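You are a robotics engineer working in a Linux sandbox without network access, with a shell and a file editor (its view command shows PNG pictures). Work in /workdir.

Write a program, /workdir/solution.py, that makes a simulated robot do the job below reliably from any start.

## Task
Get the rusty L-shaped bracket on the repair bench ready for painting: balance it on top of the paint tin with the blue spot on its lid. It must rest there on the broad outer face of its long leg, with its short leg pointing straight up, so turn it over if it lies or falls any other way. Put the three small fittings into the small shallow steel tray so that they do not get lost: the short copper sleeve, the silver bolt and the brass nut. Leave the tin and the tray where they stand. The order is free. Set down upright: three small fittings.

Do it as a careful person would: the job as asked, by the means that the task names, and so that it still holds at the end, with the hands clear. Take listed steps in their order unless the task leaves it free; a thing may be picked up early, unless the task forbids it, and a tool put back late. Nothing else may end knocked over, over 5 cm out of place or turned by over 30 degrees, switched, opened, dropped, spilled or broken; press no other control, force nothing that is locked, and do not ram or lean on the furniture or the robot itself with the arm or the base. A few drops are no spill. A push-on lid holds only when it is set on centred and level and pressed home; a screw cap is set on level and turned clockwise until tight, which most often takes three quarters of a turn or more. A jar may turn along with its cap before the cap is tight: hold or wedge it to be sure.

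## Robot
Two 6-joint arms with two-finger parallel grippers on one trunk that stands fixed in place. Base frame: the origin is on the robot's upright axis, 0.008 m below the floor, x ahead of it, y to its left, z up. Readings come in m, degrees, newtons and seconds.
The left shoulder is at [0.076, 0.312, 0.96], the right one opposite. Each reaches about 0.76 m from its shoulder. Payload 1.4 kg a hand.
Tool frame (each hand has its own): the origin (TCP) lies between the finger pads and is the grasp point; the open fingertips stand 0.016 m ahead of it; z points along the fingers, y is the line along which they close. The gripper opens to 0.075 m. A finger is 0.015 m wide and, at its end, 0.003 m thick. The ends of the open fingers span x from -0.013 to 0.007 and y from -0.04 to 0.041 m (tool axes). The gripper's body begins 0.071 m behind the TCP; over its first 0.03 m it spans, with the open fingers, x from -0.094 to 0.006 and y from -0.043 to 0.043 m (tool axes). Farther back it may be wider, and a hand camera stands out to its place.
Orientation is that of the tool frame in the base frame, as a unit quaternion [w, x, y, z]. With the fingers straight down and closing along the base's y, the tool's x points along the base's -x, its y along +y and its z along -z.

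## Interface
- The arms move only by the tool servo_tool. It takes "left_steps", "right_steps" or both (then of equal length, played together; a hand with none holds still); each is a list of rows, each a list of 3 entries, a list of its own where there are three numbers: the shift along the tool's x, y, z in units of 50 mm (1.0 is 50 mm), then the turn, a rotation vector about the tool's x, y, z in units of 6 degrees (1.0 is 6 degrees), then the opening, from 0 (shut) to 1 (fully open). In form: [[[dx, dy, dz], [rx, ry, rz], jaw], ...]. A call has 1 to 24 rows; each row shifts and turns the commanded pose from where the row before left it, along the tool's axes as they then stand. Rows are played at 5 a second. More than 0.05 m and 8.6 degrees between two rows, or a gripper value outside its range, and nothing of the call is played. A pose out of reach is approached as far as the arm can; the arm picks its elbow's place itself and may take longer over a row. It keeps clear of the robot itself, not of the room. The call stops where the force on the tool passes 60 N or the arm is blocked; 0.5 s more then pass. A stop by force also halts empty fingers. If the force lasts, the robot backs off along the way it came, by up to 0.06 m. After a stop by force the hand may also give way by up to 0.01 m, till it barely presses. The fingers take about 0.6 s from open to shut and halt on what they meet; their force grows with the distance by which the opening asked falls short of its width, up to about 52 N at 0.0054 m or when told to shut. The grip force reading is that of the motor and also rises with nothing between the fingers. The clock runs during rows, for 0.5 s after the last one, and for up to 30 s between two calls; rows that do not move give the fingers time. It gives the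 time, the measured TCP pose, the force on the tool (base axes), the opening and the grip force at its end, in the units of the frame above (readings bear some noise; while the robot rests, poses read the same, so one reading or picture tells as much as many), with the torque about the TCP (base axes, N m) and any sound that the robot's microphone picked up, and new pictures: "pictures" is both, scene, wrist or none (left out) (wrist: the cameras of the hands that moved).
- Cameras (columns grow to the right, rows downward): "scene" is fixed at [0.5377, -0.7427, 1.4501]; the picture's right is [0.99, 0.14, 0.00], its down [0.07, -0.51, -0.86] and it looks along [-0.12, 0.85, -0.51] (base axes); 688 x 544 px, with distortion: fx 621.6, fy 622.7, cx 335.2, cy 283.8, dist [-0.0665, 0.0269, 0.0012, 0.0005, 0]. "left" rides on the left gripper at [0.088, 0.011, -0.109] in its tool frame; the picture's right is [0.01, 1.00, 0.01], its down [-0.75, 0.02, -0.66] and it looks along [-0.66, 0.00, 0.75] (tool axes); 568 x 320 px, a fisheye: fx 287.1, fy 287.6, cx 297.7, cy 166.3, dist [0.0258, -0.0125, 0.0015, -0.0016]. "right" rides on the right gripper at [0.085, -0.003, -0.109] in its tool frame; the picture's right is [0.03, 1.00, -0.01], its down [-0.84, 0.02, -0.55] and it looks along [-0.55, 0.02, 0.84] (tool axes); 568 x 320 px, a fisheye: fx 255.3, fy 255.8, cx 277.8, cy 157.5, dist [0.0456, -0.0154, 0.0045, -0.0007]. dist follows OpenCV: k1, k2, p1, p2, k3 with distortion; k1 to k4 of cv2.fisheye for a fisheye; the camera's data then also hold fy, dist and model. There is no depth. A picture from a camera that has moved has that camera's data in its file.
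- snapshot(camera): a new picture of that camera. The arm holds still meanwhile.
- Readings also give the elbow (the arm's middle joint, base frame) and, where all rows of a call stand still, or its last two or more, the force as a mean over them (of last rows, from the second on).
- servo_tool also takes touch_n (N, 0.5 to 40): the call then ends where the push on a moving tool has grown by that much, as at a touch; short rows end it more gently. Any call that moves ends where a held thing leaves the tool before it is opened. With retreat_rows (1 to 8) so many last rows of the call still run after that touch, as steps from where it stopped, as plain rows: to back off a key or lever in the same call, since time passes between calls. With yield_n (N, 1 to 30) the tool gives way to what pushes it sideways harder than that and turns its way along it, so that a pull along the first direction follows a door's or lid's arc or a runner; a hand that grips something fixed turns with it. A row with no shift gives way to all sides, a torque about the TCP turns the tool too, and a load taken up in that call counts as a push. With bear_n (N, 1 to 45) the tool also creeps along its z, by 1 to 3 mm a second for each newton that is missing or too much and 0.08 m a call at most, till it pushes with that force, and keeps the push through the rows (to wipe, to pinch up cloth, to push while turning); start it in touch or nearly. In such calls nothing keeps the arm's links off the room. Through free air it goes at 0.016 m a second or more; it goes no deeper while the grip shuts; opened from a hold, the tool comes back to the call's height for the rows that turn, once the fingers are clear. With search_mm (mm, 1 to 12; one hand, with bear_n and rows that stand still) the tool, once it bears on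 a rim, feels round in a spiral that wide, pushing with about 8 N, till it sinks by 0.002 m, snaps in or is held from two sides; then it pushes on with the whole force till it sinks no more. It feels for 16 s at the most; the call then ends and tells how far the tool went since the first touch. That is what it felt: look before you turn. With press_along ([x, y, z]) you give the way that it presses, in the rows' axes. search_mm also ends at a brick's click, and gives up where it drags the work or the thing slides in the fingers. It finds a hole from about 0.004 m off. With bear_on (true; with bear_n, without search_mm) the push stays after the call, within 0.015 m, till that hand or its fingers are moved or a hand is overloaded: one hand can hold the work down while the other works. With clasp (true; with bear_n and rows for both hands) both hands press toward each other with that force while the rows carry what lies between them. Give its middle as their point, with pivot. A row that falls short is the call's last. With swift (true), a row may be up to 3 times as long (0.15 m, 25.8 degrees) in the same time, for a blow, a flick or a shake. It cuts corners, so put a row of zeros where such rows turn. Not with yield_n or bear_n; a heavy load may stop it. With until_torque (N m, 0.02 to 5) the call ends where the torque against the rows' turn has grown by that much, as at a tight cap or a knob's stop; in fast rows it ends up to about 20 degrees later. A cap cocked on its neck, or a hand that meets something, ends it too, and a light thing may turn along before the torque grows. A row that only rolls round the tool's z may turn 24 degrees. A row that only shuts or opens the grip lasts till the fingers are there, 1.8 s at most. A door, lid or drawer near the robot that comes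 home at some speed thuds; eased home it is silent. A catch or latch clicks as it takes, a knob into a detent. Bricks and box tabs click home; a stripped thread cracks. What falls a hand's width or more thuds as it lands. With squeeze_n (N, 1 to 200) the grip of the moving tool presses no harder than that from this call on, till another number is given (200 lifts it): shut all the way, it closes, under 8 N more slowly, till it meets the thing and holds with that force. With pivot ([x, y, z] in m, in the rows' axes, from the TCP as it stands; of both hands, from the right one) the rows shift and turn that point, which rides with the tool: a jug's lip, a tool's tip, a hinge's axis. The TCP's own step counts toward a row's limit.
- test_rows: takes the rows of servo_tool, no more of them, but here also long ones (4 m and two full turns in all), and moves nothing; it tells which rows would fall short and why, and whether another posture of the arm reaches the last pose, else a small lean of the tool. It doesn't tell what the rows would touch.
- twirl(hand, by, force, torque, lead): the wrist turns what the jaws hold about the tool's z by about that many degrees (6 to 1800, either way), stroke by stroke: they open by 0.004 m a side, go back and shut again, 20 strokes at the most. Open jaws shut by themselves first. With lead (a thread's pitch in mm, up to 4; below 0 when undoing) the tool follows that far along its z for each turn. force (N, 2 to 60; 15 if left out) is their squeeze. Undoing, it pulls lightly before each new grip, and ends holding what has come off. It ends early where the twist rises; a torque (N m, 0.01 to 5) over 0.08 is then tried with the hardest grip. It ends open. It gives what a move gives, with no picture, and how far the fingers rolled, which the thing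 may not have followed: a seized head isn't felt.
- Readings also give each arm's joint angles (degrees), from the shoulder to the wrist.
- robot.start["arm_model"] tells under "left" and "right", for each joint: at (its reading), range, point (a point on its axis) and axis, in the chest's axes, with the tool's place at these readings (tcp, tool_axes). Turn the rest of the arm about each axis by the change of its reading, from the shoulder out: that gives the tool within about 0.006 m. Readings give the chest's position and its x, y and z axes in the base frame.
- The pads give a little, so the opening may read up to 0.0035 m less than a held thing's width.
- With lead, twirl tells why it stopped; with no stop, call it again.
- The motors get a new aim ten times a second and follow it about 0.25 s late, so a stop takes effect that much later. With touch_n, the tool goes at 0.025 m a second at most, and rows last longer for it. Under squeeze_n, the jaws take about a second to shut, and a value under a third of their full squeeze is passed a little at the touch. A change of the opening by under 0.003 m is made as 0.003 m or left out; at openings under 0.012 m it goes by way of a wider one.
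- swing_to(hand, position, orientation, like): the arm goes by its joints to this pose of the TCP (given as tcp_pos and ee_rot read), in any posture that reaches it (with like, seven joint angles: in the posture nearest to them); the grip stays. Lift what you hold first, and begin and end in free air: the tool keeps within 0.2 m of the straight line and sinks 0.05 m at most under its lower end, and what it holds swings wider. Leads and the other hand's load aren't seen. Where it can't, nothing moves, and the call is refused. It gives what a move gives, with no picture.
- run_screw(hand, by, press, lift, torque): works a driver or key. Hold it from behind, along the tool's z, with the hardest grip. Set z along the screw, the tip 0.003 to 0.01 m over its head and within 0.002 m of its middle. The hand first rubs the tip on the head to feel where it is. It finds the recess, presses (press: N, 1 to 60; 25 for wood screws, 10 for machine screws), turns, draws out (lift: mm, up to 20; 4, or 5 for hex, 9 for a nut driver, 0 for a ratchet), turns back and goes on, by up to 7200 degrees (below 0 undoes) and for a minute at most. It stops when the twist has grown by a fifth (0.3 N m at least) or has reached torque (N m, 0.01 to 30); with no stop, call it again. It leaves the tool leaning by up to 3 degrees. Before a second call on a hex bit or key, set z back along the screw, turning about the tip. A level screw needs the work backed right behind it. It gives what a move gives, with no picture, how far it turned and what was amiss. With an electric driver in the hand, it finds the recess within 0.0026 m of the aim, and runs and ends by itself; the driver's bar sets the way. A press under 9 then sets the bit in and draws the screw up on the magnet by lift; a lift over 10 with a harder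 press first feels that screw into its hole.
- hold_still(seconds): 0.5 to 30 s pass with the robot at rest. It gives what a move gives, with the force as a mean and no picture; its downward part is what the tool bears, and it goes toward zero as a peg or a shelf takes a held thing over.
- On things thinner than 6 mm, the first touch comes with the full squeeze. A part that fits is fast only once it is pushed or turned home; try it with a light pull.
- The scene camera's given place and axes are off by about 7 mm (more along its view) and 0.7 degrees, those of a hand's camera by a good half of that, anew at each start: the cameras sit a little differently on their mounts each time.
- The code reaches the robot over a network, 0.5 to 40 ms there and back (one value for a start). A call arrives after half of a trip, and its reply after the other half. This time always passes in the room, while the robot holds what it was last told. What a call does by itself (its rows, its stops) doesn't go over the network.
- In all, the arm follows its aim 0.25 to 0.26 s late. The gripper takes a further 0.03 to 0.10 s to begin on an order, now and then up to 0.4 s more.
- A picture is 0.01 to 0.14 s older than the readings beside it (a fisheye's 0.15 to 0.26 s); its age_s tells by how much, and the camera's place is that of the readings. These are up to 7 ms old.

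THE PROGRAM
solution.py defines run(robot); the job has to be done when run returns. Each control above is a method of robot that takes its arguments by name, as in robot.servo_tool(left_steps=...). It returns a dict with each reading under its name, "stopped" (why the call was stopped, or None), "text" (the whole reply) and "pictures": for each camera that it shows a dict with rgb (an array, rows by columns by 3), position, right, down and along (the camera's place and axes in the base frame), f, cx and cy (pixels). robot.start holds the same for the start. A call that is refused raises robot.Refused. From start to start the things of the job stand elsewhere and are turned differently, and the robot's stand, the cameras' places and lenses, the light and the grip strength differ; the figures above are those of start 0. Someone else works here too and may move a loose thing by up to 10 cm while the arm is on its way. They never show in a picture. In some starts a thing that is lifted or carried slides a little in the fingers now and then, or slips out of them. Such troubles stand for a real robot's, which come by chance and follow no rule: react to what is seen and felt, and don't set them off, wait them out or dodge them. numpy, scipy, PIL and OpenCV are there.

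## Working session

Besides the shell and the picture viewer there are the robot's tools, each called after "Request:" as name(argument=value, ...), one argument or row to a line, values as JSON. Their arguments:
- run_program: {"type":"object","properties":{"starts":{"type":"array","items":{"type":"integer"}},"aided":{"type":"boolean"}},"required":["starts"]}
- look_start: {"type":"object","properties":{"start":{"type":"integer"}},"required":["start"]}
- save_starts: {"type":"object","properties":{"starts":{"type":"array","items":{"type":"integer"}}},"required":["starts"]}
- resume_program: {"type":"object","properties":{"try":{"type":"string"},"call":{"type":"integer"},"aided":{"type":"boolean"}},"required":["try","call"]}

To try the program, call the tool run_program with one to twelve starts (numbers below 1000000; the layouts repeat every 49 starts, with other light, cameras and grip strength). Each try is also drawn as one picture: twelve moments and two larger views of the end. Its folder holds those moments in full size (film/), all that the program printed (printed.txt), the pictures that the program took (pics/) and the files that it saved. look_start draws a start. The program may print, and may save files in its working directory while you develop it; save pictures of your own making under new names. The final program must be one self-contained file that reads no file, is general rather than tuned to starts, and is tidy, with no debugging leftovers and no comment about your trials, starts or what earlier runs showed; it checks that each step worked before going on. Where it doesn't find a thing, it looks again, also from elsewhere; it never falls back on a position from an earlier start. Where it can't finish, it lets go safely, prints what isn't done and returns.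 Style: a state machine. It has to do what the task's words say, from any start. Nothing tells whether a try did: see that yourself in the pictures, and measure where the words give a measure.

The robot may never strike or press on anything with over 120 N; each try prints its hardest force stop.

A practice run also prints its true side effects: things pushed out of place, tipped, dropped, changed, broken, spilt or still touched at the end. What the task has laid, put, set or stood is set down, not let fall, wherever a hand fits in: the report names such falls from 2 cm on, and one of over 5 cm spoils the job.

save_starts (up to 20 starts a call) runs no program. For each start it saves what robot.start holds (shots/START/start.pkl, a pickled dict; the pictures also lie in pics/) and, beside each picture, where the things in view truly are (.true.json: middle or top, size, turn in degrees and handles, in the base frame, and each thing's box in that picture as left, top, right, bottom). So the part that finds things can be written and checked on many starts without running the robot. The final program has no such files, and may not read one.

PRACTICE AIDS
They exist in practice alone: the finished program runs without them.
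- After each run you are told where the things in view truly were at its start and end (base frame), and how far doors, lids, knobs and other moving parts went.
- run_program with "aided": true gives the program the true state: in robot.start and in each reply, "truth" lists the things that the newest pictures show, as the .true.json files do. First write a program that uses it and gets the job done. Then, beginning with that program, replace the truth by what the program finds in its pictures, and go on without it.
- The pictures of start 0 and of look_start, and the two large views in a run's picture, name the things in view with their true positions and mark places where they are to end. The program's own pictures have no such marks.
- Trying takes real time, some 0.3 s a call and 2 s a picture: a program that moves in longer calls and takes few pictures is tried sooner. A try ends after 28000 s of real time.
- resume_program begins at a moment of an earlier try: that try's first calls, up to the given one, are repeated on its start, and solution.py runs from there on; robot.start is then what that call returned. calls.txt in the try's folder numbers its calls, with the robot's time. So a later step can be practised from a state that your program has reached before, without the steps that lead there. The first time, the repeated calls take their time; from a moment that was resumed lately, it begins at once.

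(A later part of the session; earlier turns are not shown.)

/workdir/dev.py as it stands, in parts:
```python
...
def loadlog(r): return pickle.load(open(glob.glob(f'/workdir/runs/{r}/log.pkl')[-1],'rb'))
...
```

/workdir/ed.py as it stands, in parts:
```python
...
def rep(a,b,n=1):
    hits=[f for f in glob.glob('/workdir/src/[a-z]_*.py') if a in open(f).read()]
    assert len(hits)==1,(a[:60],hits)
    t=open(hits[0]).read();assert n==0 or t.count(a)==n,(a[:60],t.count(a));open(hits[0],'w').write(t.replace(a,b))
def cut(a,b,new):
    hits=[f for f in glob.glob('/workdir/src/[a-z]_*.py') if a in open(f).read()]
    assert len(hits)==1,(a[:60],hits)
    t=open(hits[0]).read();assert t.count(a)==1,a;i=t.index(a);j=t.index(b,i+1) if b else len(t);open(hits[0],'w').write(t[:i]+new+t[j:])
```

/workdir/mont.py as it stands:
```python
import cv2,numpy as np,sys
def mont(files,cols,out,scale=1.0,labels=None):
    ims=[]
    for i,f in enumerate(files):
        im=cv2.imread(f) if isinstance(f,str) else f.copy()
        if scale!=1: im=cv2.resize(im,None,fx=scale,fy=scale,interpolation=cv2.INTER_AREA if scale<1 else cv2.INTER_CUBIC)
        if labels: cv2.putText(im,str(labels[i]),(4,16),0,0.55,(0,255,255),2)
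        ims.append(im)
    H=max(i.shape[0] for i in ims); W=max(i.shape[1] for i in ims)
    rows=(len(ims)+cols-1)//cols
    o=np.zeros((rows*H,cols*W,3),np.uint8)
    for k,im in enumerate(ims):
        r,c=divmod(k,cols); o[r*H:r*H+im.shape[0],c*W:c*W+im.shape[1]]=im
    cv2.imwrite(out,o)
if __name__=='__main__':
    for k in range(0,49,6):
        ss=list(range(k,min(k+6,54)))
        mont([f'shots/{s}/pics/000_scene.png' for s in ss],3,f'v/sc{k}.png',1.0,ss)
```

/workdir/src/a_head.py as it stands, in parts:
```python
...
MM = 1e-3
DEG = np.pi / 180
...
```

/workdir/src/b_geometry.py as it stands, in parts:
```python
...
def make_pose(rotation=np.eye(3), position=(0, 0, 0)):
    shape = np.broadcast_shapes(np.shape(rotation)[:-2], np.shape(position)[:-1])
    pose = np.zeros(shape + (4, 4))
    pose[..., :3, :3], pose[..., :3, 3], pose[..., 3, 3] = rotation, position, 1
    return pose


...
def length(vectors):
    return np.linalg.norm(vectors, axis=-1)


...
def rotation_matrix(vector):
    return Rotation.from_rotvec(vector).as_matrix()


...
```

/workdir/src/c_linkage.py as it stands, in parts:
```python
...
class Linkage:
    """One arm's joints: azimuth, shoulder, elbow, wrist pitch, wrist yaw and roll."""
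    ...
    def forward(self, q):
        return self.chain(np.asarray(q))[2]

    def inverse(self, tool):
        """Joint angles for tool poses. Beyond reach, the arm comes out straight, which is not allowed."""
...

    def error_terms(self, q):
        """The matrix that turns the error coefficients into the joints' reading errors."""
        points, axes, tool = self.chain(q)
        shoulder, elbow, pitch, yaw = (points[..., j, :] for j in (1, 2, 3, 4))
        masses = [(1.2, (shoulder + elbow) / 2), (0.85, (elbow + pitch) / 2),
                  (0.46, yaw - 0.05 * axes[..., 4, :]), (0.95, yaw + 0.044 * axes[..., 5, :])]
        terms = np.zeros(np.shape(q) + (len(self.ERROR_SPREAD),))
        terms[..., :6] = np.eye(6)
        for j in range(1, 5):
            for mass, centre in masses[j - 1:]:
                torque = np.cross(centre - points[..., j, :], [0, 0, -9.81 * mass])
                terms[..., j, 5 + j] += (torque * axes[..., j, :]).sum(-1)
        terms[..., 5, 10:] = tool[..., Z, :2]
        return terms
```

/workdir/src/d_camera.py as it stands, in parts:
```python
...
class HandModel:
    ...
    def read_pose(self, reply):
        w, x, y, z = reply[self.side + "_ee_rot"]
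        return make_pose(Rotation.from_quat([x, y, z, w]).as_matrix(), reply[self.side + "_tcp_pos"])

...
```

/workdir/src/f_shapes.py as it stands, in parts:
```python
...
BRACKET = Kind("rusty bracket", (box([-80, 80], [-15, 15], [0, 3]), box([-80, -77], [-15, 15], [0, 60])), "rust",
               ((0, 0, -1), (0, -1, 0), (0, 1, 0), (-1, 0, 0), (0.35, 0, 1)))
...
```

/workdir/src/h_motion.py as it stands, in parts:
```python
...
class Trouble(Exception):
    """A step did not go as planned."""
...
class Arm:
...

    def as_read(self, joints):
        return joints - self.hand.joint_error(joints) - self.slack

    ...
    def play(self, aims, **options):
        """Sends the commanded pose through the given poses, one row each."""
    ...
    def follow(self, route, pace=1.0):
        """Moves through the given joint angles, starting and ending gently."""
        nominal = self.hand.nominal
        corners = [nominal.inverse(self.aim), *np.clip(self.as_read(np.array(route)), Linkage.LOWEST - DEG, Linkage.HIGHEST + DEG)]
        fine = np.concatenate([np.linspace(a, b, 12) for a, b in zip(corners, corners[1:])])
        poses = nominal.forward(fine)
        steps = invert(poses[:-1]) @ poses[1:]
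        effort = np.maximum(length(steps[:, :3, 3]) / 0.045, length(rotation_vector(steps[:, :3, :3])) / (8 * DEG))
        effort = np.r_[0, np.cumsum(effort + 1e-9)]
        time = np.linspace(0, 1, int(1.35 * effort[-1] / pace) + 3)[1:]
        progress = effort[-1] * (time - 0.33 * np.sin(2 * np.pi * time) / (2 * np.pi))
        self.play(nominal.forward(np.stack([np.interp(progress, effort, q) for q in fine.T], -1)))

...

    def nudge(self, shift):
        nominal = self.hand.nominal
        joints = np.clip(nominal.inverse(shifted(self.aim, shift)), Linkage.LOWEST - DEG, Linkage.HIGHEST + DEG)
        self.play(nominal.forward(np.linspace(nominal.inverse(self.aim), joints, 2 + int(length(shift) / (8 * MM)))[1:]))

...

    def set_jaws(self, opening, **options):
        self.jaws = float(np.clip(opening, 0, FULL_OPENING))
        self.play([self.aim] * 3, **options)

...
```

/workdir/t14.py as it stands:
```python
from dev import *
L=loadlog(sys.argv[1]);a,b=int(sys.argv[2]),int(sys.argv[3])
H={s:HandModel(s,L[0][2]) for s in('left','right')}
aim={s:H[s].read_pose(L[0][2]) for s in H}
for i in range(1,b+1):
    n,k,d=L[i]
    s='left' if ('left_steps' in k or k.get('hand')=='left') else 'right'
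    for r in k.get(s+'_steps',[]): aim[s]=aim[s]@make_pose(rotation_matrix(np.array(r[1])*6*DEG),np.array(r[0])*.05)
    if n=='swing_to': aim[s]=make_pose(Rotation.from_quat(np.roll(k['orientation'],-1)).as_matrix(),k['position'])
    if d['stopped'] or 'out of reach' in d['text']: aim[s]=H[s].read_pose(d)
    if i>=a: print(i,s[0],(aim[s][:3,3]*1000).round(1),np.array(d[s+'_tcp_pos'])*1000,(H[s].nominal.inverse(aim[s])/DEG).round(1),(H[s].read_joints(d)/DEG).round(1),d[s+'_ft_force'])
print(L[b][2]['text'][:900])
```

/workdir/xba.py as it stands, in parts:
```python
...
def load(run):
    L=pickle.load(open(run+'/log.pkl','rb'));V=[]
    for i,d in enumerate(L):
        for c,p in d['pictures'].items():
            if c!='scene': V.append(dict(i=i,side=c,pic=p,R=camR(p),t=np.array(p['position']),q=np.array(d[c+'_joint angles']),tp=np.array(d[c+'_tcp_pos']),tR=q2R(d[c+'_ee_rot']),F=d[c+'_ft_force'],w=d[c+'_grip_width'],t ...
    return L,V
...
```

```bash
cd /workdir && cat src/d_camera.py src/e_calib.py
```

```text
# ----------------------------------------------------------------------------------------- cameras

class Lens:
    """A hand camera's fisheye."""

    def __init__(self, picture):
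        self.focal = np.array([picture["f"], picture["fy"]])
        self.centre = np.array([picture["cx"], picture["cy"]])
        self.bend = np.r_[np.asarray(picture["dist"])[3::-1], 1]
        self.size = np.array(picture["rgb"].shape[1::-1])

    def project(self, points):
        angle = np.minimum(np.arctan2(length(points[..., :2]), points[..., 2]), 1.6)
        radius = angle * np.polyval(self.bend, np.minimum(angle, 1.3) ** 2)
        return unit(points[..., :2]) * radius[..., None] * self.focal + self.centre

    def rays(self, pixels):
        flat = (pixels - self.centre) / self.focal
        angle = radius = length(flat)
        for _ in range(8):
            angle = radius / np.polyval(self.bend, np.minimum(angle, 1.3) ** 2)
        return np.concatenate([unit(flat) * np.sin(angle)[..., None], np.cos(angle)[..., None]], -1)


def sample(image, pixels, outside=0):
    """The image's values at sub-pixel places."""
    flat = pixels.reshape(-1, 2).astype(np.float32)
    padded = np.pad(flat, ((0, 512 - len(flat) % 512), (0, 0))).reshape(-1, 512, 2)
    values = cv2.remap(image, padded, None, cv2.INTER_LINEAR, borderValue=(outside,) * 4)
    return values.reshape(-1, *image.shape[2:])[:len(flat)].reshape(pixels.shape[:-1] + image.shape[2:])


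class HandModel:
    """What is known of one arm and its camera, with the errors of their readings."""

    BASE_SPREAD = np.array([10, 10, 6]) * MM
    MOUNT_SPREAD = np.r_[[0.45 * DEG] * 3, [4.5 * MM] * 3]
    TIP_CORNERS = np.array([[6.3, 39.6, 16], [6.3, -39.6, 16]]) * MM

    def __init__(self, side, start):
        picture = start["pictures"][side]
        self.side = side
        self.nominal = Linkage([0.06, 0.3 if side == "left" else -0.3, start["chest position"][Z]])
        self.lens = Lens(picture)
        axes = Rotation.from_matrix(np.c_[picture["right"], picture["down"], picture["along"]])
        self.given_mount = invert(self.read_pose(start)) @ make_pose(axes.as_matrix(), picture["position"])
        self.spread = np.r_[Linkage.ERROR_SPREAD, self.BASE_SPREAD, self.MOUNT_SPREAD]
        self.errors = np.zeros(len(self.spread))
        self.tip_rays = None
        self.lit = np.ones(picture["rgb"].shape[:2], bool)

    def read_pose(self, reply):
        w, x, y, z = reply[self.side + "_ee_rot"]
        return make_pose(Rotation.from_quat([x, y, z, w]).as_matrix(), reply[self.side + "_tcp_pos"])

    def read_joints(self, reply):
        return self.nominal.inverse(self.read_pose(reply))

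    def joint_error(self, q):
        return self.nominal.error_terms(q) @ self.errors[:-9]

    @property
    def linkage(self):
        return Linkage(self.nominal.base + self.errors[-9:-6])

    @property
    def mount(self):
        rotation = rotation_matrix(self.errors[-6:-3]) @ self.given_mount[:3, :3]
        return make_pose(rotation, self.given_mount[:3, 3] + self.errors[-3:])

    def open_view(self, opening):
        """The part of the picture that is lit and not covered by the hand itself."""
        covered = (~self.lit).astype(np.uint8)
        for corners in gripper_parts(opening):
            edges = np.linspace(corners[:, None], corners[None], 5).reshape(-1, 3)
            outline = cv2.convexHull(self.lens.project(carry(invert(self.mount), edges)).astype(np.int32))
            cv2.fillConvexPoly(covered, outline, 1)
        margin = 31 if self.tip_rays is None else 9
        return 1 - cv2.dilate(covered, cv2.getStructuringElement(cv2.MORPH_ELLIPSE, (margin, margin)))

    def find_fingertips(self, pictures):
        """Finds what stays put in all pictures: the open fingers' tips and the lens's dark corners."""
        reds = np.array([picture[..., 0] for picture in pictures])
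        corners = length(self.lens.rays(np.moveaxis(np.indices(self.lit.shape)[::-1], 0, -1))[..., :2]) > 0.8
        self.lit = ~(corners & (cv2.blur(reds.max(0), (5, 5)) < 30))
        still = cv2.GaussianBlur(np.percentile(reds, 70, axis=0).astype(np.float32), (0, 0), 0.7)
        offsets = grid(np.arange(-30, 45, 0.25), np.arange(-35, 35, 0.25))[:, ::-1].reshape(300, 280, 2)
        tips = []
        for expected in self.lens.project(carry(invert(self.given_mount), self.TIP_CORNERS)):
            patch = sample(still, expected + offsets)
            labels, _ = ndimage.label(patch < np.percentile(patch, [3, 70]).mean())
            finger = offsets[labels == np.bincount(labels[labels > 0]).argmax()]
            end = finger[:, 1].min()
            tips.append(expected + [finger[finger[:, 1] < end + 2, 0].mean(), end])
        self.tip_rays = self.lens.rays(np.array(tips))


def gripper_parts(opening):
    """Corners of the two fingers and of the gripper's body, in the tool frame."""
    # Each station of a finger: z, its two edges in x, and its thickness.
    stations = [(16, 7, -6, 3), (0, 8, -19, 7), (-20, 8, -36, 12), (-50, 8, -70, 20), (-71, 8, -95, 28)]
    finger = np.array([(x, y, z) for z, *edges, thick in stations for x in edges for y in (0, thick)]) * MM
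    finger[:, Y] += opening / 2
    return [finger, finger * [1, -1, 1], grid([-97, 7], [-47, 47], [-95, -71]) * MM]


class View:
    """One picture of a hand camera."""

    def __init__(self, hand, reply):
        self.hand = hand
        self.rgb = np.ascontiguousarray(reply["pictures"][hand.side]["rgb"], np.uint8)
        self.read = hand.read_joints(reply)
        self.opening = reply[hand.side + "_grip_width"]
        self.terms = hand.nominal.error_terms(self.read)
        self.slack = np.zeros(6)
        self.clear = self.tints = None
        self.locate()

    def compare_with_wood(self, bench_points):
        """Gives each pixel's redness, yellowness and lightness, each reckoned from those of the bench."""
        self.clear = self.hand.open_view(self.opening)
        pixels = self.project(bench_points)
        colours = sample(self.rgb, pixels[sample(self.clear, pixels) > 0]) + 1.0
        warmth = colours[:, :2] / colours[:, 1:]
        colours = colours[((warmth > 1.08) & (warmth < 2.2)).all(1)]
        wood = np.median(colours, axis=0) if len(colours) > 50 else np.array([150, 115, 80])
        ratio = (self.rgb / wood).astype(np.float32)
        light = ratio.mean(2, keepdims=True) + 0.1
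        self.tints = np.concatenate([-np.diff(ratio, axis=2) / light, 0.4 * np.log(light)], 2)

    def locate(self):
        """Works out where the camera truly was, by what is known of the reading errors."""
        joints = self.read + self.terms @ self.hand.errors[:-9] + self.slack
        self.joint_points, self.joint_axes, self.tool = self.hand.linkage.chain(joints)
        self.pose = self.tool @ self.hand.mount
        self.eye = self.pose[:3, 3]

    def project(self, points):
        return self.hand.lens.project((points - self.eye) @ self.pose[:3, :3])

    def rays(self, pixels):
        return self.hand.lens.rays(pixels) @ self.pose[:3, :3].T

    def on_level(self, pixels, height):
        """Where the pixels' rays meet a level plane."""
        rays = self.rays(pixels)
        return self.eye + rays * (height - self.eye[Z]) / np.minimum(rays[..., Z:], -1e-3)
# ------------------------------------------------------------------------------------- calibration

def block_rows(blocks, columns, count):
    """A sparse matrix with one dense block in each row of blocks."""
    n, height, width = blocks.shape
    return sparse.bsr_matrix((blocks, columns, np.arange(n + 1)), (n * height, count * width)).tocsr()


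class Calibration:
    """Bundle adjustment over all pictures: the arms' reading errors and the height of the bench."""

    SLACK_SPREAD = np.array([0.15, 0.15, 0.15, 0.25, 0.25, 0.35]) * DEG
    PIXEL = 1 / 270
    PARTNERS = 20

    def __init__(self, hands):
        self.hands = hands
        self.views = []
        self.descriptors = []
        self.rays = np.zeros((0, 3))
        self.owner = np.zeros(0, int)
        self.pairs = np.zeros((0, 2), int)
        self.points = np.zeros((0, 3))
        self.height = None
        self.sift = cv2.SIFT_create(1200, contrastThreshold=0.012, enable_precise_upscale=True)

    def add(self, view):
        """Finds the picture's features and matches them with those of the most similar views."""
        grey = cv2.cvtColor(view.rgb, cv2.COLOR_RGB2GRAY)
        keys, raw = self.sift.detectAndCompute(grey, view.hand.open_view(view.opening))
        raw = np.zeros((0, 128), np.float32) if raw is None else raw
        new = len(self.views)
        self.views.append(view)
        self.descriptors.append(np.sqrt(raw / np.maximum(raw.sum(1, keepdims=True), 1)))
        self.rays = np.r_[self.rays, view.hand.lens.rays(np.reshape([key.pt for key in keys], (-1, 2)))]
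        self.owner = np.r_[self.owner, np.full(len(keys), new)]
        sight = np.array([carry(other.pose, [[0, 0, 0], [0, 0, 0.3]]) for other in self.views])
        for old in np.argsort(length(sight[:new] - sight[new]).sum(1))[:self.PARTNERS]:
            self.pairs = np.r_[self.pairs, self.match(new, old)]

    def match(self, a, b):
        likeness = self.descriptors[a] @ self.descriptors[b].T
        if min(likeness.shape) < 2:
            return np.zeros((0, 2), int)
        mine, theirs = np.arange(len(likeness)), likeness.argmax(1)
        best = likeness[mine, theirs]
        mutual = likeness.max(0)[theirs] <= best
        likeness[mine, theirs] = 0
        distinct = 1 - best < 0.64 * (1 - likeness.max(1))
        return np.c_[mine, theirs][mutual & distinct] + np.searchsorted(self.owner, [a, b])

    def sights(self, features):
        """From where and in which direction each feature was seen."""
        poses = np.array([view.pose for view in self.views])[self.owner[features]]
        return poses[..., :3, 3], np.einsum("...ij,...j->...i", poses[..., :3, :3], self.rays[features])

    def tracks(self, tolerance):
        """The features that show one point in several pictures, and that point's number for each."""
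        eyes, seen = self.sights(self.pairs)
        between = unit(eyes[:, 1] - eyes[:, 0])
        across = unit(np.cross(between, seen.sum(1)))
        parallax = (seen[:, 0] - seen[:, 1]) / self.PIXEL
        pairs = self.pairs[(np.abs((parallax * across).sum(1)) < tolerance) & ((parallax * between).sum(1) > -tolerance)]
        links = sparse.coo_matrix((np.ones(len(pairs)), tuple(pairs.T)), (len(self.rays),) * 2)
        label = connected_components(links, directed=False)[1]
        features = np.flatnonzero(np.bincount(label)[label] > 1)
        return features, np.unique(label[features], return_inverse=True)[1]

    def adjust(self, tolerance=4.0):
        """Refines all unknowns. The tolerance tells by how many pixels they may now be off."""
        features, point = self.tracks(tolerance)
        if len(features) < 60:
            return
        owner = self.owner[features]
        gather = sparse.csr_matrix((np.ones(len(point)), (point, np.arange(len(point)))))
        points = None
        for scale in np.maximum(tolerance * 0.65 ** np.arange(2 + np.log(tolerance / 0.6) / 0.43), 0.6):
            eyes, seen = self.sights(features)
            if points is None:
                across = 1.0001 * np.eye(3) - seen[:, :, None] * seen[:, None]
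                pull = gather @ np.einsum("nij,nj->ni", across, eyes + 0.6 * seen)
                points = np.linalg.solve((gather @ across.reshape(-1, 9)).reshape(-1, 3, 3), pull[..., None])[..., 0]
            points, miss, vagueness = self.step(points, point, owner, eyes, seen, gather, scale)
        good = gather @ (miss < 1.0)
        self.points = points[(good >= 3) & (vagueness < 3 * MM)]
        self.miss = np.median(miss)

    def step(self, points, point, owner, eyes, seen, gather, scale):
        """One robust Gauss-Newton step, with the points eliminated."""
        reach = points[point] - eyes
        towards = unit(reach)
        miss = length(towards - seen) / self.PIXEL
        weight = (1 + (miss / scale) ** 2) ** -0.5 / (0.6 * scale * self.PIXEL)
        residual = weight[:, None] * (towards - seen)
        by_point = (np.eye(3) - towards[:, :, None] * towards[:, None]) * (weight / length(reach))[:, None, None]
        by_camera = np.concatenate([cross_matrix(seen) * weight[:, None, None], -by_point], 2)
        stiffness = (gather @ (by_point.transpose(0, 2, 1) @ by_point).reshape(-1, 9)).reshape(-1, 3, 3) + np.eye(3)
        vagueness = np.sqrt(np.trace(np.linalg.inv(stiffness), axis1=1, axis2=2))
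        force = gather @ np.einsum("nij,ni->nj", by_point, residual)

        # Points on the bench lie in one level plane, whose height is the last unknown.
        above = points[:, Z] - (self.height or 0)
        flat = ((np.abs(above) < 3 * MM * scale) & (vagueness < 8 * MM * scale)) / ((1.2 * MM * scale) ** 2 + above ** 2)
        stiffness[:, Z, Z] += flat
        force[:, Z] += flat * above

        cameras = block_rows(by_camera, owner, len(self.views))
        coupling = sparse.vstack([cameras.T @ block_rows(by_point, point, len(points)),
                                  sparse.csr_matrix(np.outer(-flat, [0, 0, 1]).ravel())]).tocsr()
        softness = block_rows(np.linalg.inv(stiffness), np.arange(len(points)), len(points))
        normal = (sparse.block_diag([cameras.T @ cameras, [[flat.sum()]]]) - coupling @ softness @ coupling.T).toarray()
        slope = np.r_[cameras.T @ residual.ravel(), -flat @ above] - coupling @ (softness @ force.ravel())
        moves = self.update_unknowns(normal, slope)
        shift = -(softness @ (force.ravel() + coupling.T @ moves)).reshape(-1, 3)
        return points + shift / np.maximum(length(shift) / 0.2, 1)[:, None], miss, vagueness

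    def update_unknowns(self, normal, slope):
        """Solves for the hands' errors, each picture's slack and the height; returns the cameras' moves."""
        size = len(self.hands[0].errors)
        first_slack = size * len(self.hands)
        values = np.concatenate([hand.errors for hand in self.hands] + [view.slack for view in self.views] + [[0]])
        spread = np.concatenate([hand.spread for hand in self.hands] + [self.SLACK_SPREAD] * len(self.views) + [[1]])
        effect = np.zeros((len(slope), len(values)))
        effect[-1, -1] = 1
        for k, view in enumerate(self.views):
            joints = np.c_[view.joint_axes, np.cross(view.joint_axes, view.eye - view.joint_points)].T
            first = size * self.hands.index(view.hand)
            rows = effect[6 * k:6 * k + 6]
            rows[:, first:first + size] = np.c_[joints @ view.terms, np.eye(6)[:, 3:], np.kron(np.eye(2), view.tool[:3, :3])]
            rows[:, first_slack + 6 * k:first_slack + 6 * k + 6] = joints
        normal = effect.T @ normal @ effect + np.diag(spread ** -2)
        slope = effect.T @ slope + values / spread ** 2
        for k, hand in enumerate(self.hands):
            if hand.tip_rays is None:
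                continue
            mount = slice(size * (k + 1) - 6, size * (k + 1))
            for reach, seen in zip(hand.TIP_CORNERS - hand.mount[:3, 3], hand.tip_rays @ hand.mount[:3, :3].T):
                towards = unit(reach)
                rows = np.c_[cross_matrix(seen), (np.outer(towards, towards) - np.eye(3)) / length(reach)]
                normal[mount, mount] += rows.T @ rows / (0.5 * self.PIXEL) ** 2
                slope[mount] += rows.T @ (towards - seen) / (0.5 * self.PIXEL) ** 2
        change = -np.linalg.solve(normal, slope)
        for hand, part in zip(self.hands, change[:first_slack].reshape(-1, size)):
            hand.errors += part
        for view, part in zip(self.views, change[first_slack:-1].reshape(-1, 6)):
            view.slack += part
            view.locate()
        if self.height is not None:
            self.height += change[-1]
        return effect @ change

    def find_height(self):
        """Takes the level on which most of the nearby points lie as the bench."""
        near = self.points[(length(self.points[:, :2]) < 1.0) & (np.abs(self.points[:, Z] - 0.9) < 0.12), Z]
        if len(near) >= 8:
            self.height = near[np.exp(-((near[:, None] - near) / (5 * MM)) ** 2).sum(1).argmax()]
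```

```bash
cd /workdir && python t14.py 013_start1 153 172 | head -20; python t14.py 013_start0 194 211 | head -18;  python t14.py 013_start0 233 248 | head -16; python - <<'E'
from dev import *
L=loadlog('013_start1')
for i in range(210,232): print(L[i][2]['right_joint angles'],end=' ')
E
```

```text
153 l [479.7 228.6 954.8] [479.4 225.8 950.9] [-8.  17.7 91.5 42.7  2.6 -5.9] [-8.6 18.3 91.4 42.8  2.  -6.5] [7.5, -2.2, 1.8]
154 l [479.8 231.  957.9] [479.3 228.9 951.9] [-7.7 17.6 91.  43.4  2.8 -5.6] [-8.1 18.2 91.4 43.   2.2 -6.1] [2.0, -0.6, -1.1]
155 l [480.  230.8 960.2] [478.  228.9 951.6] [-7.7 17.6 90.4 43.9  2.8 -5.6] [-8.1 18.3 91.2 43.5  2.5 -5.8] [-4.8, 0.2, -2.9]
156 l [481.1 230.6 962.8] [479.7 228.7 955.5] [-7.7 17.9 89.5 44.6  2.7 -5.6] [-8.1 18.3 90.4 44.   2.4 -5.7] [-1.4, 0.1, -2.5]
157 l [481.1 230.6 962.8] [479.7 228.7 955.5] [-7.7 17.9 89.5 44.6  2.7 -5.6] [-8.1 18.3 90.4 44.   2.4 -5.7] [-1.2, -0.6, -2.1]
158 l [485.8 238.3 943.7] [485.6 235.9 948.6] [-6.5 19.1 92.2 40.7  3.3 -4.6] [-6.9 18.5 92.  41.   2.9 -4.8] [0.3, -0.4, 1.9]
159 l [486.7 240.8 927.2] [486.6 239.6 931.1] [-6.1 19.8 95.  37.2  3.5 -4.2] [-6.4 19.4 94.7 37.6  3.1 -4.4] [-1.3, -1.5, 0.9]
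160 l [487.6 240.6 917.6] [488.2 239.2 922.1] [-6.1 20.5 96.4 35.2  3.5 -4.2] [-6.5 20.1 96.  35.6  3.1 -4.3] [0.4, 0.3, 1.3]
161 l [487.8 240.6 911.7] [487.9 239.6 916. ] [-6.1 20.8 97.3 34.   3.5 -4.2] [-6.4 20.4 96.9 34.5  3.1 -4.2] [-0.4, -0.2, 0.9]
162 l [488.5 240.4 908.2] [489.4 239.1 913.1] [-6.2 21.1 97.7 33.3  3.5 -4.2] [-6.5 20.7 97.2 33.6  3.1 -4.3] [0.5, -0.4, 1.4]
163 l [488.2 240.5 905.9] [489.  238.6 911. ] [-6.1 21.2 98.1 32.7  3.5 -4.2] [-6.5 20.8 97.7 33.1  3.1 -4.3] [0.3, -1.3, 2.8]
164 l [488.3 241.  903.9] [488.6 239.2 908.2] [-6.1 21.4 98.4 32.3  3.5 -4.2] [-6.4 21.  98.  32.9  3.1 -4.3] [-2.6, 0.4, -0.6]
165 l [488.9 241.  902.9] [489.1 239.6 906.4] [-6.1 21.5 98.4 32.2  3.5 -4.2] [-6.4 21.2 98.1 32.5  3.1 -4.2] [-0.3, -0.5, 0.6]
166 l [489.  240.8 900.9] [490.1 239.2 906.2] [-6.1 21.7 98.6 31.8  3.5 -4.2] [-6.4 21.2 98.3 32.   3.1 -4.3] [0.3, 0.1, 2.0]
167 l [488.5 240.8 898.9] [491.8 239.1 906.2] [-6.1 21.7 99.1 31.3  3.5 -4.2] [-6.4 21.2 98.3 31.6  3.2 -4.2] [1.2, -0.3, 1.8]
168 l [486.8 241.  896.9] [494.1 238.9 906. ] [-6.1 21.5 99.8 30.7  3.5 -4.2] [-6.3 21.2 98.7 30.5  3.3 -4.2] [3.2, -1.7, 3.3]
169 l [486.8 241.  901.9] [494.2 238.9 906.1] [-6.1 21.2 99.1 31.8  3.5 -4.2] [-6.3 21.2 98.6 30.5  3.3 -4.2] [0.4, -0.6, 1.6]
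170 l [486.8 241.  901.9] [493.7 239.  905.9] [-6.1 21.2 99.1 31.8  3.5 -4.2] [-6.4 21.2 98.6 30.7  3.1 -4.2] [1.7, -0.7, 1.4]
171 l [483.4 239.7 947.9] [481.8 239.5 939.8] [-6.6 18.  92.8 40.8  2.4 -5.4] [-6.6 18.8 93.4 40.5  2.6 -5.1] [0.2, 0.6, -2.7]
172 l [513.2 269.8 972.5] [514.4 268.  969. ] [  8.1  18.3  94.7  43.2  18.2 -96.5] [  7.7  18.9  94.4  43.1  17.8 -96.2] [3.3, 1.1, -0.7]
194 l [425.5  85.7 985.5] [427.5  87.8 981.5] [-31.9  -0.3 116.1  13.4  -5.5  -6.6] [-31.5   0.6 115.6  14.   -5.6  -6.8] [7.2, -2.0, 1.6]
195 l [423.9  84.  988.7] [425.3  84.9 984.3] [-32.3  -0.5 115.6  14.2  -5.8  -6.8] [-32.    0.2 115.6  14.1  -5.5  -6.7] [1.8, -0.6, -0.8]
196 l [423.9  84.  988.7] [425.3  84.9 984.2] [-32.3  -0.5 115.6  14.2  -5.8  -6.8] [-32.    0.2 115.6  14.   -5.5  -6.7] [2.1, 0.0, -1.9]
197 l [428.7  81.8 972.1] [429.3  83.  975.8] [-32.2   1.5 117.5  10.3  -5.7  -6.8] [-32.    1.2 117.   11.   -5.7  -6.9] [-0.6, -0.3, 1.2]
198 l [431.2  80.6 958.8] [431.5  82.4 962.8] [-32.1   2.9 119.1   7.2  -5.7  -6.7] [-31.8   2.4 118.7   8.   -5.6  -6.8] [-0.7, 0.2, 2.9]
199 l [432.9  79.4 950.7] [433.8  80.1 953.8] [-32.1   3.9 120.    5.3  -5.7  -6.7] [-31.9   3.7 119.6   5.7  -5.6  -6.8] [-0.1, 0.3, 1.6]
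200 l [433.5  79.7 946.2] [433.8  79.8 949.7] [-32.    4.4 120.6   4.3  -5.6  -6.7] [-31.9   4.1 120.1   4.9  -5.6  -6.8] [-0.1, 0.6, 2.5]
201 l [434.3  80.  943.3] [434.2  79.6 946.4] [-31.9   4.7 120.9   3.6  -5.5  -6.6] [-31.9   4.5 120.5   4.2  -5.5  -6.8] [-0.8, 0.4, 2.6]
202 l [435.1  80.3 941.4] [435.2  80.2 944.4] [-31.8   5.  121.1   3.1  -5.5  -6.5] [-31.8   4.7 120.7   3.7  -5.6  -6.8] [-0.7, -0.1, 1.7]
203 l [435.4  80.1 939.6] [435.8  80.  942.5] [-31.8   5.2 121.3   2.7  -5.5  -6.5] [-31.8   5.  121.    3.1  -5.6  -6.8] [-1.4, 0.4, 2.4]
204 l [435.3  80.1 937.6] [435.7  80.1 941. ] [-31.8   5.4 121.6   2.3  -5.5  -6.5] [-31.8   5.1 121.3   2.7  -5.5  -6.8] [-0.3, -0.6, 1.9]
205 l [435.2  80.  935.6] [436.1  79.6 939.8] [-31.8   5.6 121.9   1.8  -5.5  -6.6] [-31.8   5.2 121.5   2.2  -5.6  -6.9] [-0.4, -0.5, 1.8]
206 l [434.8  80.3 933.6] [436.6  79.4 939.8] [-31.8   5.7 122.3   1.3  -5.5  -6.6] [-31.8   5.2 121.7   1.7  -5.5  -6.8] [-0.2, -1.0, 1.4]
207 l [434.1  80.7 931.6] [437.8  78.8 939.7] [-31.8   5.7 122.8   0.8  -5.5  -6.6] [-31.8   5.3 122.2   0.5  -5.5  -6.8] [0.1, -1.1, 1.7]
208 l [432.5  81.5 929.6] [438.6  78.5 940. ] [-31.8   5.5 123.5   0.3  -5.5  -6.6] [-31.7   5.2 122.6  -0.3  -5.4  -6.8] [2.3, -1.9, 4.0]
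209 l [432.5  81.5 934.6] [438.5  78.3 940.1] [-31.8   5.  122.8   1.5  -5.5  -6.6] [-31.7   5.2 122.5  -0.3  -5.4  -6.8] [0.7, -1.1, 0.5]
210 l [432.5  81.5 934.6] [433.7  80.7 934.3] [-31.8   5.  122.8   1.5  -5.5  -6.6] [-31.9   5.2 123.    0.6  -5.5  -6.5] [-0.8, 0.3, -0.6]
211 l [427.2  84.  982.5] [426.3  85.  974.8] [-31.8   0.3 116.3  12.5  -5.2  -6.4] [-31.8   0.7 117.5  11.4  -5.3  -6.4] [0.6, -1.0, -2.9]
233 r [ 541.7 -145.9 1099.8] [ 537.9 -146.9 1092.1] [  9.2  40.9  28.   76.8 -36.8 -43.3] [  9.2  41.1  28.7  77.8 -36.3 -42.8] [-0.4, 0.2, -1.6]
234 r [ 539.7 -145.9 1083.2] [ 535.9 -146.7 1079. ] [  9.2  47.6  18.   84.4 -36.8 -43.3] [  9.3  47.1  19.4  84.7 -36.3 -42.8] [-3.6, -0.7, -4.9]
235 r [ 532.2 -147.3 1071. ] [ 535.4 -146.9 1077.6] [  9.2  48.6  18.   87.  -36.8 -43.3] [  9.3  50.   13.8  88.1 -36.4 -43.5] [-2.5, -0.3, -0.3]
236 r [ 534.  -147.  1063.2] [ 538.5 -146.6 1075.2] [  9.2  49.5  18.   87.  -36.8 -43.3] [  9.3  50.4  13.8  87.6 -36.4 -44.1] [-4.1, -0.7, 0.6]
237 r [ 534.9 -146.7 1058.3] [ 541.2 -146.2 1073.9] [  9.2  50.1  18.   87.  -36.8 -43.3] [  9.3  47.9  19.4  83.9 -36.4 -44.1] [-3.5, -1.3, 1.4]
238 r [ 535.4 -146.4 1055.6] [ 543.6 -145.6 1073. ] [  9.2  50.5  18.   87.  -36.7 -43.3] [  9.3  49.3  16.9  84.8 -36.4 -44.4] [0.5, -0.3, 3.6]
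239 r [ 535.4 -146.4 1055.6] [ 543.6 -145.6 1073. ] [  9.2  50.5  18.   87.  -36.7 -43.3] [  9.3  49.3  16.9  84.8 -36.4 -44.4] [0.6, 0.3, 2.4]
240 r [ 534.  -134.2 1036. ] [ 554.  -134.9 1067.7] [ 10.7  52.7  18.   87.  -36.1 -41.6] [ 10.4  48.6  20.6  79.6 -35.9 -43.5] [-5.6, -1.8, 0.7]
241 r [ 532.5 -125.6 1021. ] [ 554.8 -132.3 1066.5] [ 11.8  54.5  18.   87.  -35.7 -40.3] [ 10.9  52.   13.8  82.9 -35.  -43. ] [-4.5, -3.5, 7.2]
242 r [ 530.9 -118.2 1006.3] [ 557.3 -125.  1065.5] [ 12.7  56.2  18.   87.  -35.4 -39.3] [ 11.7  51.   16.6  80.1 -34.8 -41.9] [-4.0, -3.1, 9.9]
243 r [ 530.3 -114.7 1004.3] [ 560.6 -118.8 1065. ] [ 13.1  54.2  22.6  84.2 -35.2 -38.8] [ 12.   51.7  15.9  79.1 -35.4 -41.1] [-2.7, -2.9, 8.6]
244 r [ 527.4 -115.6 1002.3] [ 560.2 -119.1 1064.6] [ 13.1  50.6  29.9  80.4 -35.2 -38.8] [ 12.   46.8  25.9  73.5 -35.4 -40.9] [0.8, -2.4, 11.9]
245 r [ 525.  -116.2 1000.3] [ 559.9 -119.5 1064.7] [ 13.1  48.5  34.3  78.1 -35.2 -38.8] [ 12.   44.7  30.1  70.8 -35.3 -40.7] [1.1, -2.1, 11.2]
246 r [ 525.  -116.2 1005.3] [ 559.7 -119.5 1064.7] [ 13.1  49.8  30.7  80.4 -35.2 -38.8] [ 12.   45.7  27.9  72.3 -35.3 -40.6] [-5.3, -3.4, 5.6]
247 r [ 525.  -116.2 1005.3] [ 546.9 -115.3 1050.1] [ 13.1  49.8  30.7  80.4 -35.2 -38.8] [ 12.6  46.5  28.6  75.1 -35.6 -39.7] [-1.0, -1.8, 5.8]
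248 r [ 540.7 -149.2 1099.2] [ 540.4 -148.8 1102. ] [  8.7  39.4  30.9  75.5 -37.1 -43.8] [  8.9  39.   31.   75.3 -36.6 -43.7] [-7.6, 0.3, -3.3]
[47.1, 41.1, 0.0, 26.2, 75.0, 88.1, -3.6] [47.9, 42.4, 0.0, 24.5, 78.3, 88.2, -3.5] [47.8, 46.7, 0.0, 18.7, 82.6, 88.3, -3.8] [47.8, 46.4, 0.0, 19.6, 82.6, 88.7, -3.9] [47.9, 48.0, 0.0, 16.8, 82.9, 88.6, -3.9] [47.7, 47.2, 0.0, 18.4, 82.1, 88.6, -4.2] [47.7, 47.2, 0.0, 18.4, 82.1, 88.6, -4.2] [47.3, 47.6, 0.0, 18.0, 82.6, 88.5, -4.7] [46.1, 44.7, 0.0, 18.5, 78.4, 87.8, -4.5] [45.6, 40.7, 0.0, 27.8, 74.6, 84.4, -8.9] [44.9, 44.5, 0.0, 19.4, 81.6, 84.1, -9.3] [45.4, 47.4, 0.0, 16.7, 82.8, 84.4, -9.1] [45.0, 46.2, 0.0, 20.1, 82.6, 85.0, -10.2] [45.2, 46.8, 0.0, 19.0, 82.6, 85.0, -9.8] [45.5, 47.1, 0.0, 18.5, 82.6, 85.3, -9.4] [45.5, 47.5, 0.0, 17.7, 82.7, 85.3, -9.4] [45.4, 47.8, 0.0, 17.9, 81.5, 85.4, -9.2] [46.1, 49.8, 0.0, 14.3, 82.7, 86.2, -8.9] [45.8, 48.3, 0.0, 17.8, 80.7, 86.3, -9.1] [46.1, 50.8, 0.0, 13.9, 81.3, 86.9, -9.1] [46.2, 51.7, 0.0, 13.5, 81.4, 87.2, -9.1] [46.3, 51.3, 0.0, 16.0, 76.6, 87.1, -9.1] 
```

```bash
cd /workdir && cat ed.py && cat > /tmp/e.py <<'E'
from ed import *
rep('''    def error_terms(self, q):''','''    def limited(self, q):
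        """The nearest joint angles that may be commanded. Bending the elbow leaves the tool's pitch as it is."""
        bent = q + np.maximum(self.LOWEST[2] - DEG - q[..., 2:3], 0) * [0, -0.5, 1, -0.5, 0, 0]
        return np.clip(bent, self.LOWEST - DEG, self.HIGHEST + DEG)

    def error_terms(self, q):''')
rep('''        corners = [nominal.inverse(self.aim), *np.clip(self.as_read(np.array(route)), Linkage.LOWEST - DEG, Linkage.HIGHEST + DEG)]
''','''        start = nominal.inverse(self.aim)
        corners = [start, *nominal.limited(self.as_read(np.array(route)) - self.droop)]
''')
rep('''    def as_read(self, joints):''','''    @property
    def droop(self):
        """About how far the joints give under the load."""
        return np.array([0, 0.6, 0.4, 0.8, 0, 0]) * DEG * (self.load is not None and self.load.kind is BRACKET)

    def as_read(self, joints):''')
rep('''        start = nominal.inverse(self.aim)
        corners = [start, *nominal''','''        corners = [nominal.inverse(self.aim), *nominal''')
cut('''    def nudge(self, shift):''','''    def set_jaws''','''    def nudge(self, shift, twist=(0, 0, 0)):
        nominal = self.hand.nominal
        aim = make_pose(rotation_matrix(twist) @ self.aim[:3, :3], self.aim[:3, 3] + shift)
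        ends = nominal.inverse(self.aim), nominal.limited(nominal.inverse(aim))
        self.play(nominal.forward(np.linspace(*ends, 2 + int(length(shift) / (8 * MM)))[1:]))

    def settle(self, goal):
        """Takes out what the soft joints leave between the tool and its goal."""
        for _ in range(5):
            shift, twist = difference(goal, self.pose)
            if length(shift) > 1.5 * MM or length(twist) > 1.2 * DEG:
                self.nudge(at_most(0.8 * shift, 12 * MM), at_most(0.6 * twist, 2 * DEG))

    def relax(self):
        """Brings the commanded pose to where the hand is, so that it presses on nothing."""
        shift, twist = difference(self.hand.read_pose(self.reply), self.aim)
        self.nudge(shift, at_most(twist, 8 * DEG))

    def feel_towards(self, goal, way, beyond=0.0):
        """Goes on in small steps till the goal is passed by so much or the hand is held up; returns what is left."""
        left, sent = [], [0.0]
        for _ in range(25):
            miss = (goal - self.pose)[:3, 3]
            left.append(miss @ way)
            since = np.flatnonzero(sent[-1] - np.array(sent) >= 3.5 * MM)
            lag = (self.aim - self.hand.read_pose(self.reply))[:3, 3]
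            stalled = len(since) > 0 and left[since[-1]] - left[-1] < 0.8 * MM and lag @ way > 7 * MM
            if stalled or length(lag) > 16 * MM or left[-1] + beyond < 0.5 * MM:
                break
            step = min(np.clip(0.4 * left[-1], 2 * MM, 12 * MM), left[-1] + beyond)
            self.nudge(step * way + at_most(0.7 * (miss - left[-1] * way), 8 * MM))
            sent.append(sent[-1] + step)
        if length(miss - left[-1] * way) > 8 * MM:
            raise Trouble(f"the {self.side} hand was held off its way")
        return left[-1]

''')
E
PYTHONPATH=. python /tmp/e.py; cat src/b_geometry.py
```

```text
import glob
def rep(a,b,n=1):
    hits=[f for f in glob.glob('/workdir/src/[a-z]_*.py') if a in open(f).read()]
    assert len(hits)==1,(a[:60],hits)
    t=open(hits[0]).read();assert n==0 or t.count(a)==n,(a[:60],t.count(a));open(hits[0],'w').write(t.replace(a,b))
def cut(a,b,new):
    hits=[f for f in glob.glob('/workdir/src/[a-z]_*.py') if a in open(f).read()]
    assert len(hits)==1,(a[:60],hits)
    t=open(hits[0]).read();assert t.count(a)==1,a;i=t.index(a);j=t.index(b,i+1) if b else len(t);open(hits[0],'w').write(t[:i]+new+t[j:])
# ---------------------------------------------------------------------------------------- geometry

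def turn(axis, angle):
    """Rotation about a coordinate axis, for one angle or an array of them."""
    i, j = (axis + 1) % 3, (axis + 2) % 3
    matrix = np.zeros(np.shape(angle) + (3, 3))
    matrix[..., axis, axis] = 1
    matrix[..., i, i] = matrix[..., j, j] = np.cos(angle)
    matrix[..., j, i] = np.sin(angle)
    matrix[..., i, j] = -np.sin(angle)
    return matrix


def make_pose(rotation=np.eye(3), position=(0, 0, 0)):
    shape = np.broadcast_shapes(np.shape(rotation)[:-2], np.shape(position)[:-1])
    pose = np.zeros(shape + (4, 4))
    pose[..., :3, :3], pose[..., :3, 3], pose[..., 3, 3] = rotation, position, 1
    return pose


def invert(pose):
    back = np.swapaxes(pose[..., :3, :3], -1, -2)
    return make_pose(back, -(back @ pose[..., :3, 3:])[..., 0])


def shifted(pose, shift):
    return make_pose(pose[..., :3, :3], pose[..., :3, 3] + shift)


def carry(pose, points):
    """Points (n x 3) given in a pose's frame, in the frame that the pose itself is given in."""
    return np.asarray(points) @ np.swapaxes(pose[..., :3, :3], -1, -2) + pose[..., None, :3, 3]


def length(vectors):
    return np.linalg.norm(vectors, axis=-1)


def unit(vectors):
    return vectors / np.maximum(length(vectors), 1e-12)[..., None]


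def cross_matrix(vectors):
    return np.cross(np.eye(3), vectors[..., None, :])


def rotation_vector(matrix):
    return Rotation.from_matrix(matrix).as_rotvec()


def rotation_matrix(vector):
    return Rotation.from_rotvec(vector).as_matrix()


def grid(*axes):
    """All combinations of the given values, one to a row."""
    return np.stack(np.meshgrid(*axes, indexing="ij"), -1).reshape(-1, len(axes)).astype(float)


def ring(radius, count, height=0.0):
    angles = np.arange(count) * 2 * np.pi / count
    return np.c_[radius * np.cos(angles), radius * np.sin(angles), np.full(count, height)]


def prism(radius, count, bottom, top):
    return np.r_[ring(radius, count, bottom), ring(radius, count, top)]


class Solid:
    """A convex body, given by its corners."""

    def __init__(self, corners):
        self.corners = np.asarray(corners, float)
        self.planes = np.unique(ConvexHull(self.corners).equations.round(7), axis=0)
        self.low, self.high = self.corners.min(0), self.corners.max(0)

    def distance(self, points):
        """A lower bound of each point's distance from the body; negative inside."""
        return (points @ self.planes[:, :3].T + self.planes[:, 3]).max(-1)

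    def hides(self, eye, points):
        """Whether the body cuts the line of sight from the eye to each point."""
        gap = eye @ self.planes[:, :3].T + self.planes[:, 3]
        rate = (points - eye) @ self.planes[:, :3].T + 1e-12
        enters = np.where(rate < 0, -gap / rate, 0).max(-1)
        leaves = np.where(rate > 0, -gap / rate, 1).min(-1)
        return np.maximum(enters, 0) < np.minimum(leaves, 0.995)
```

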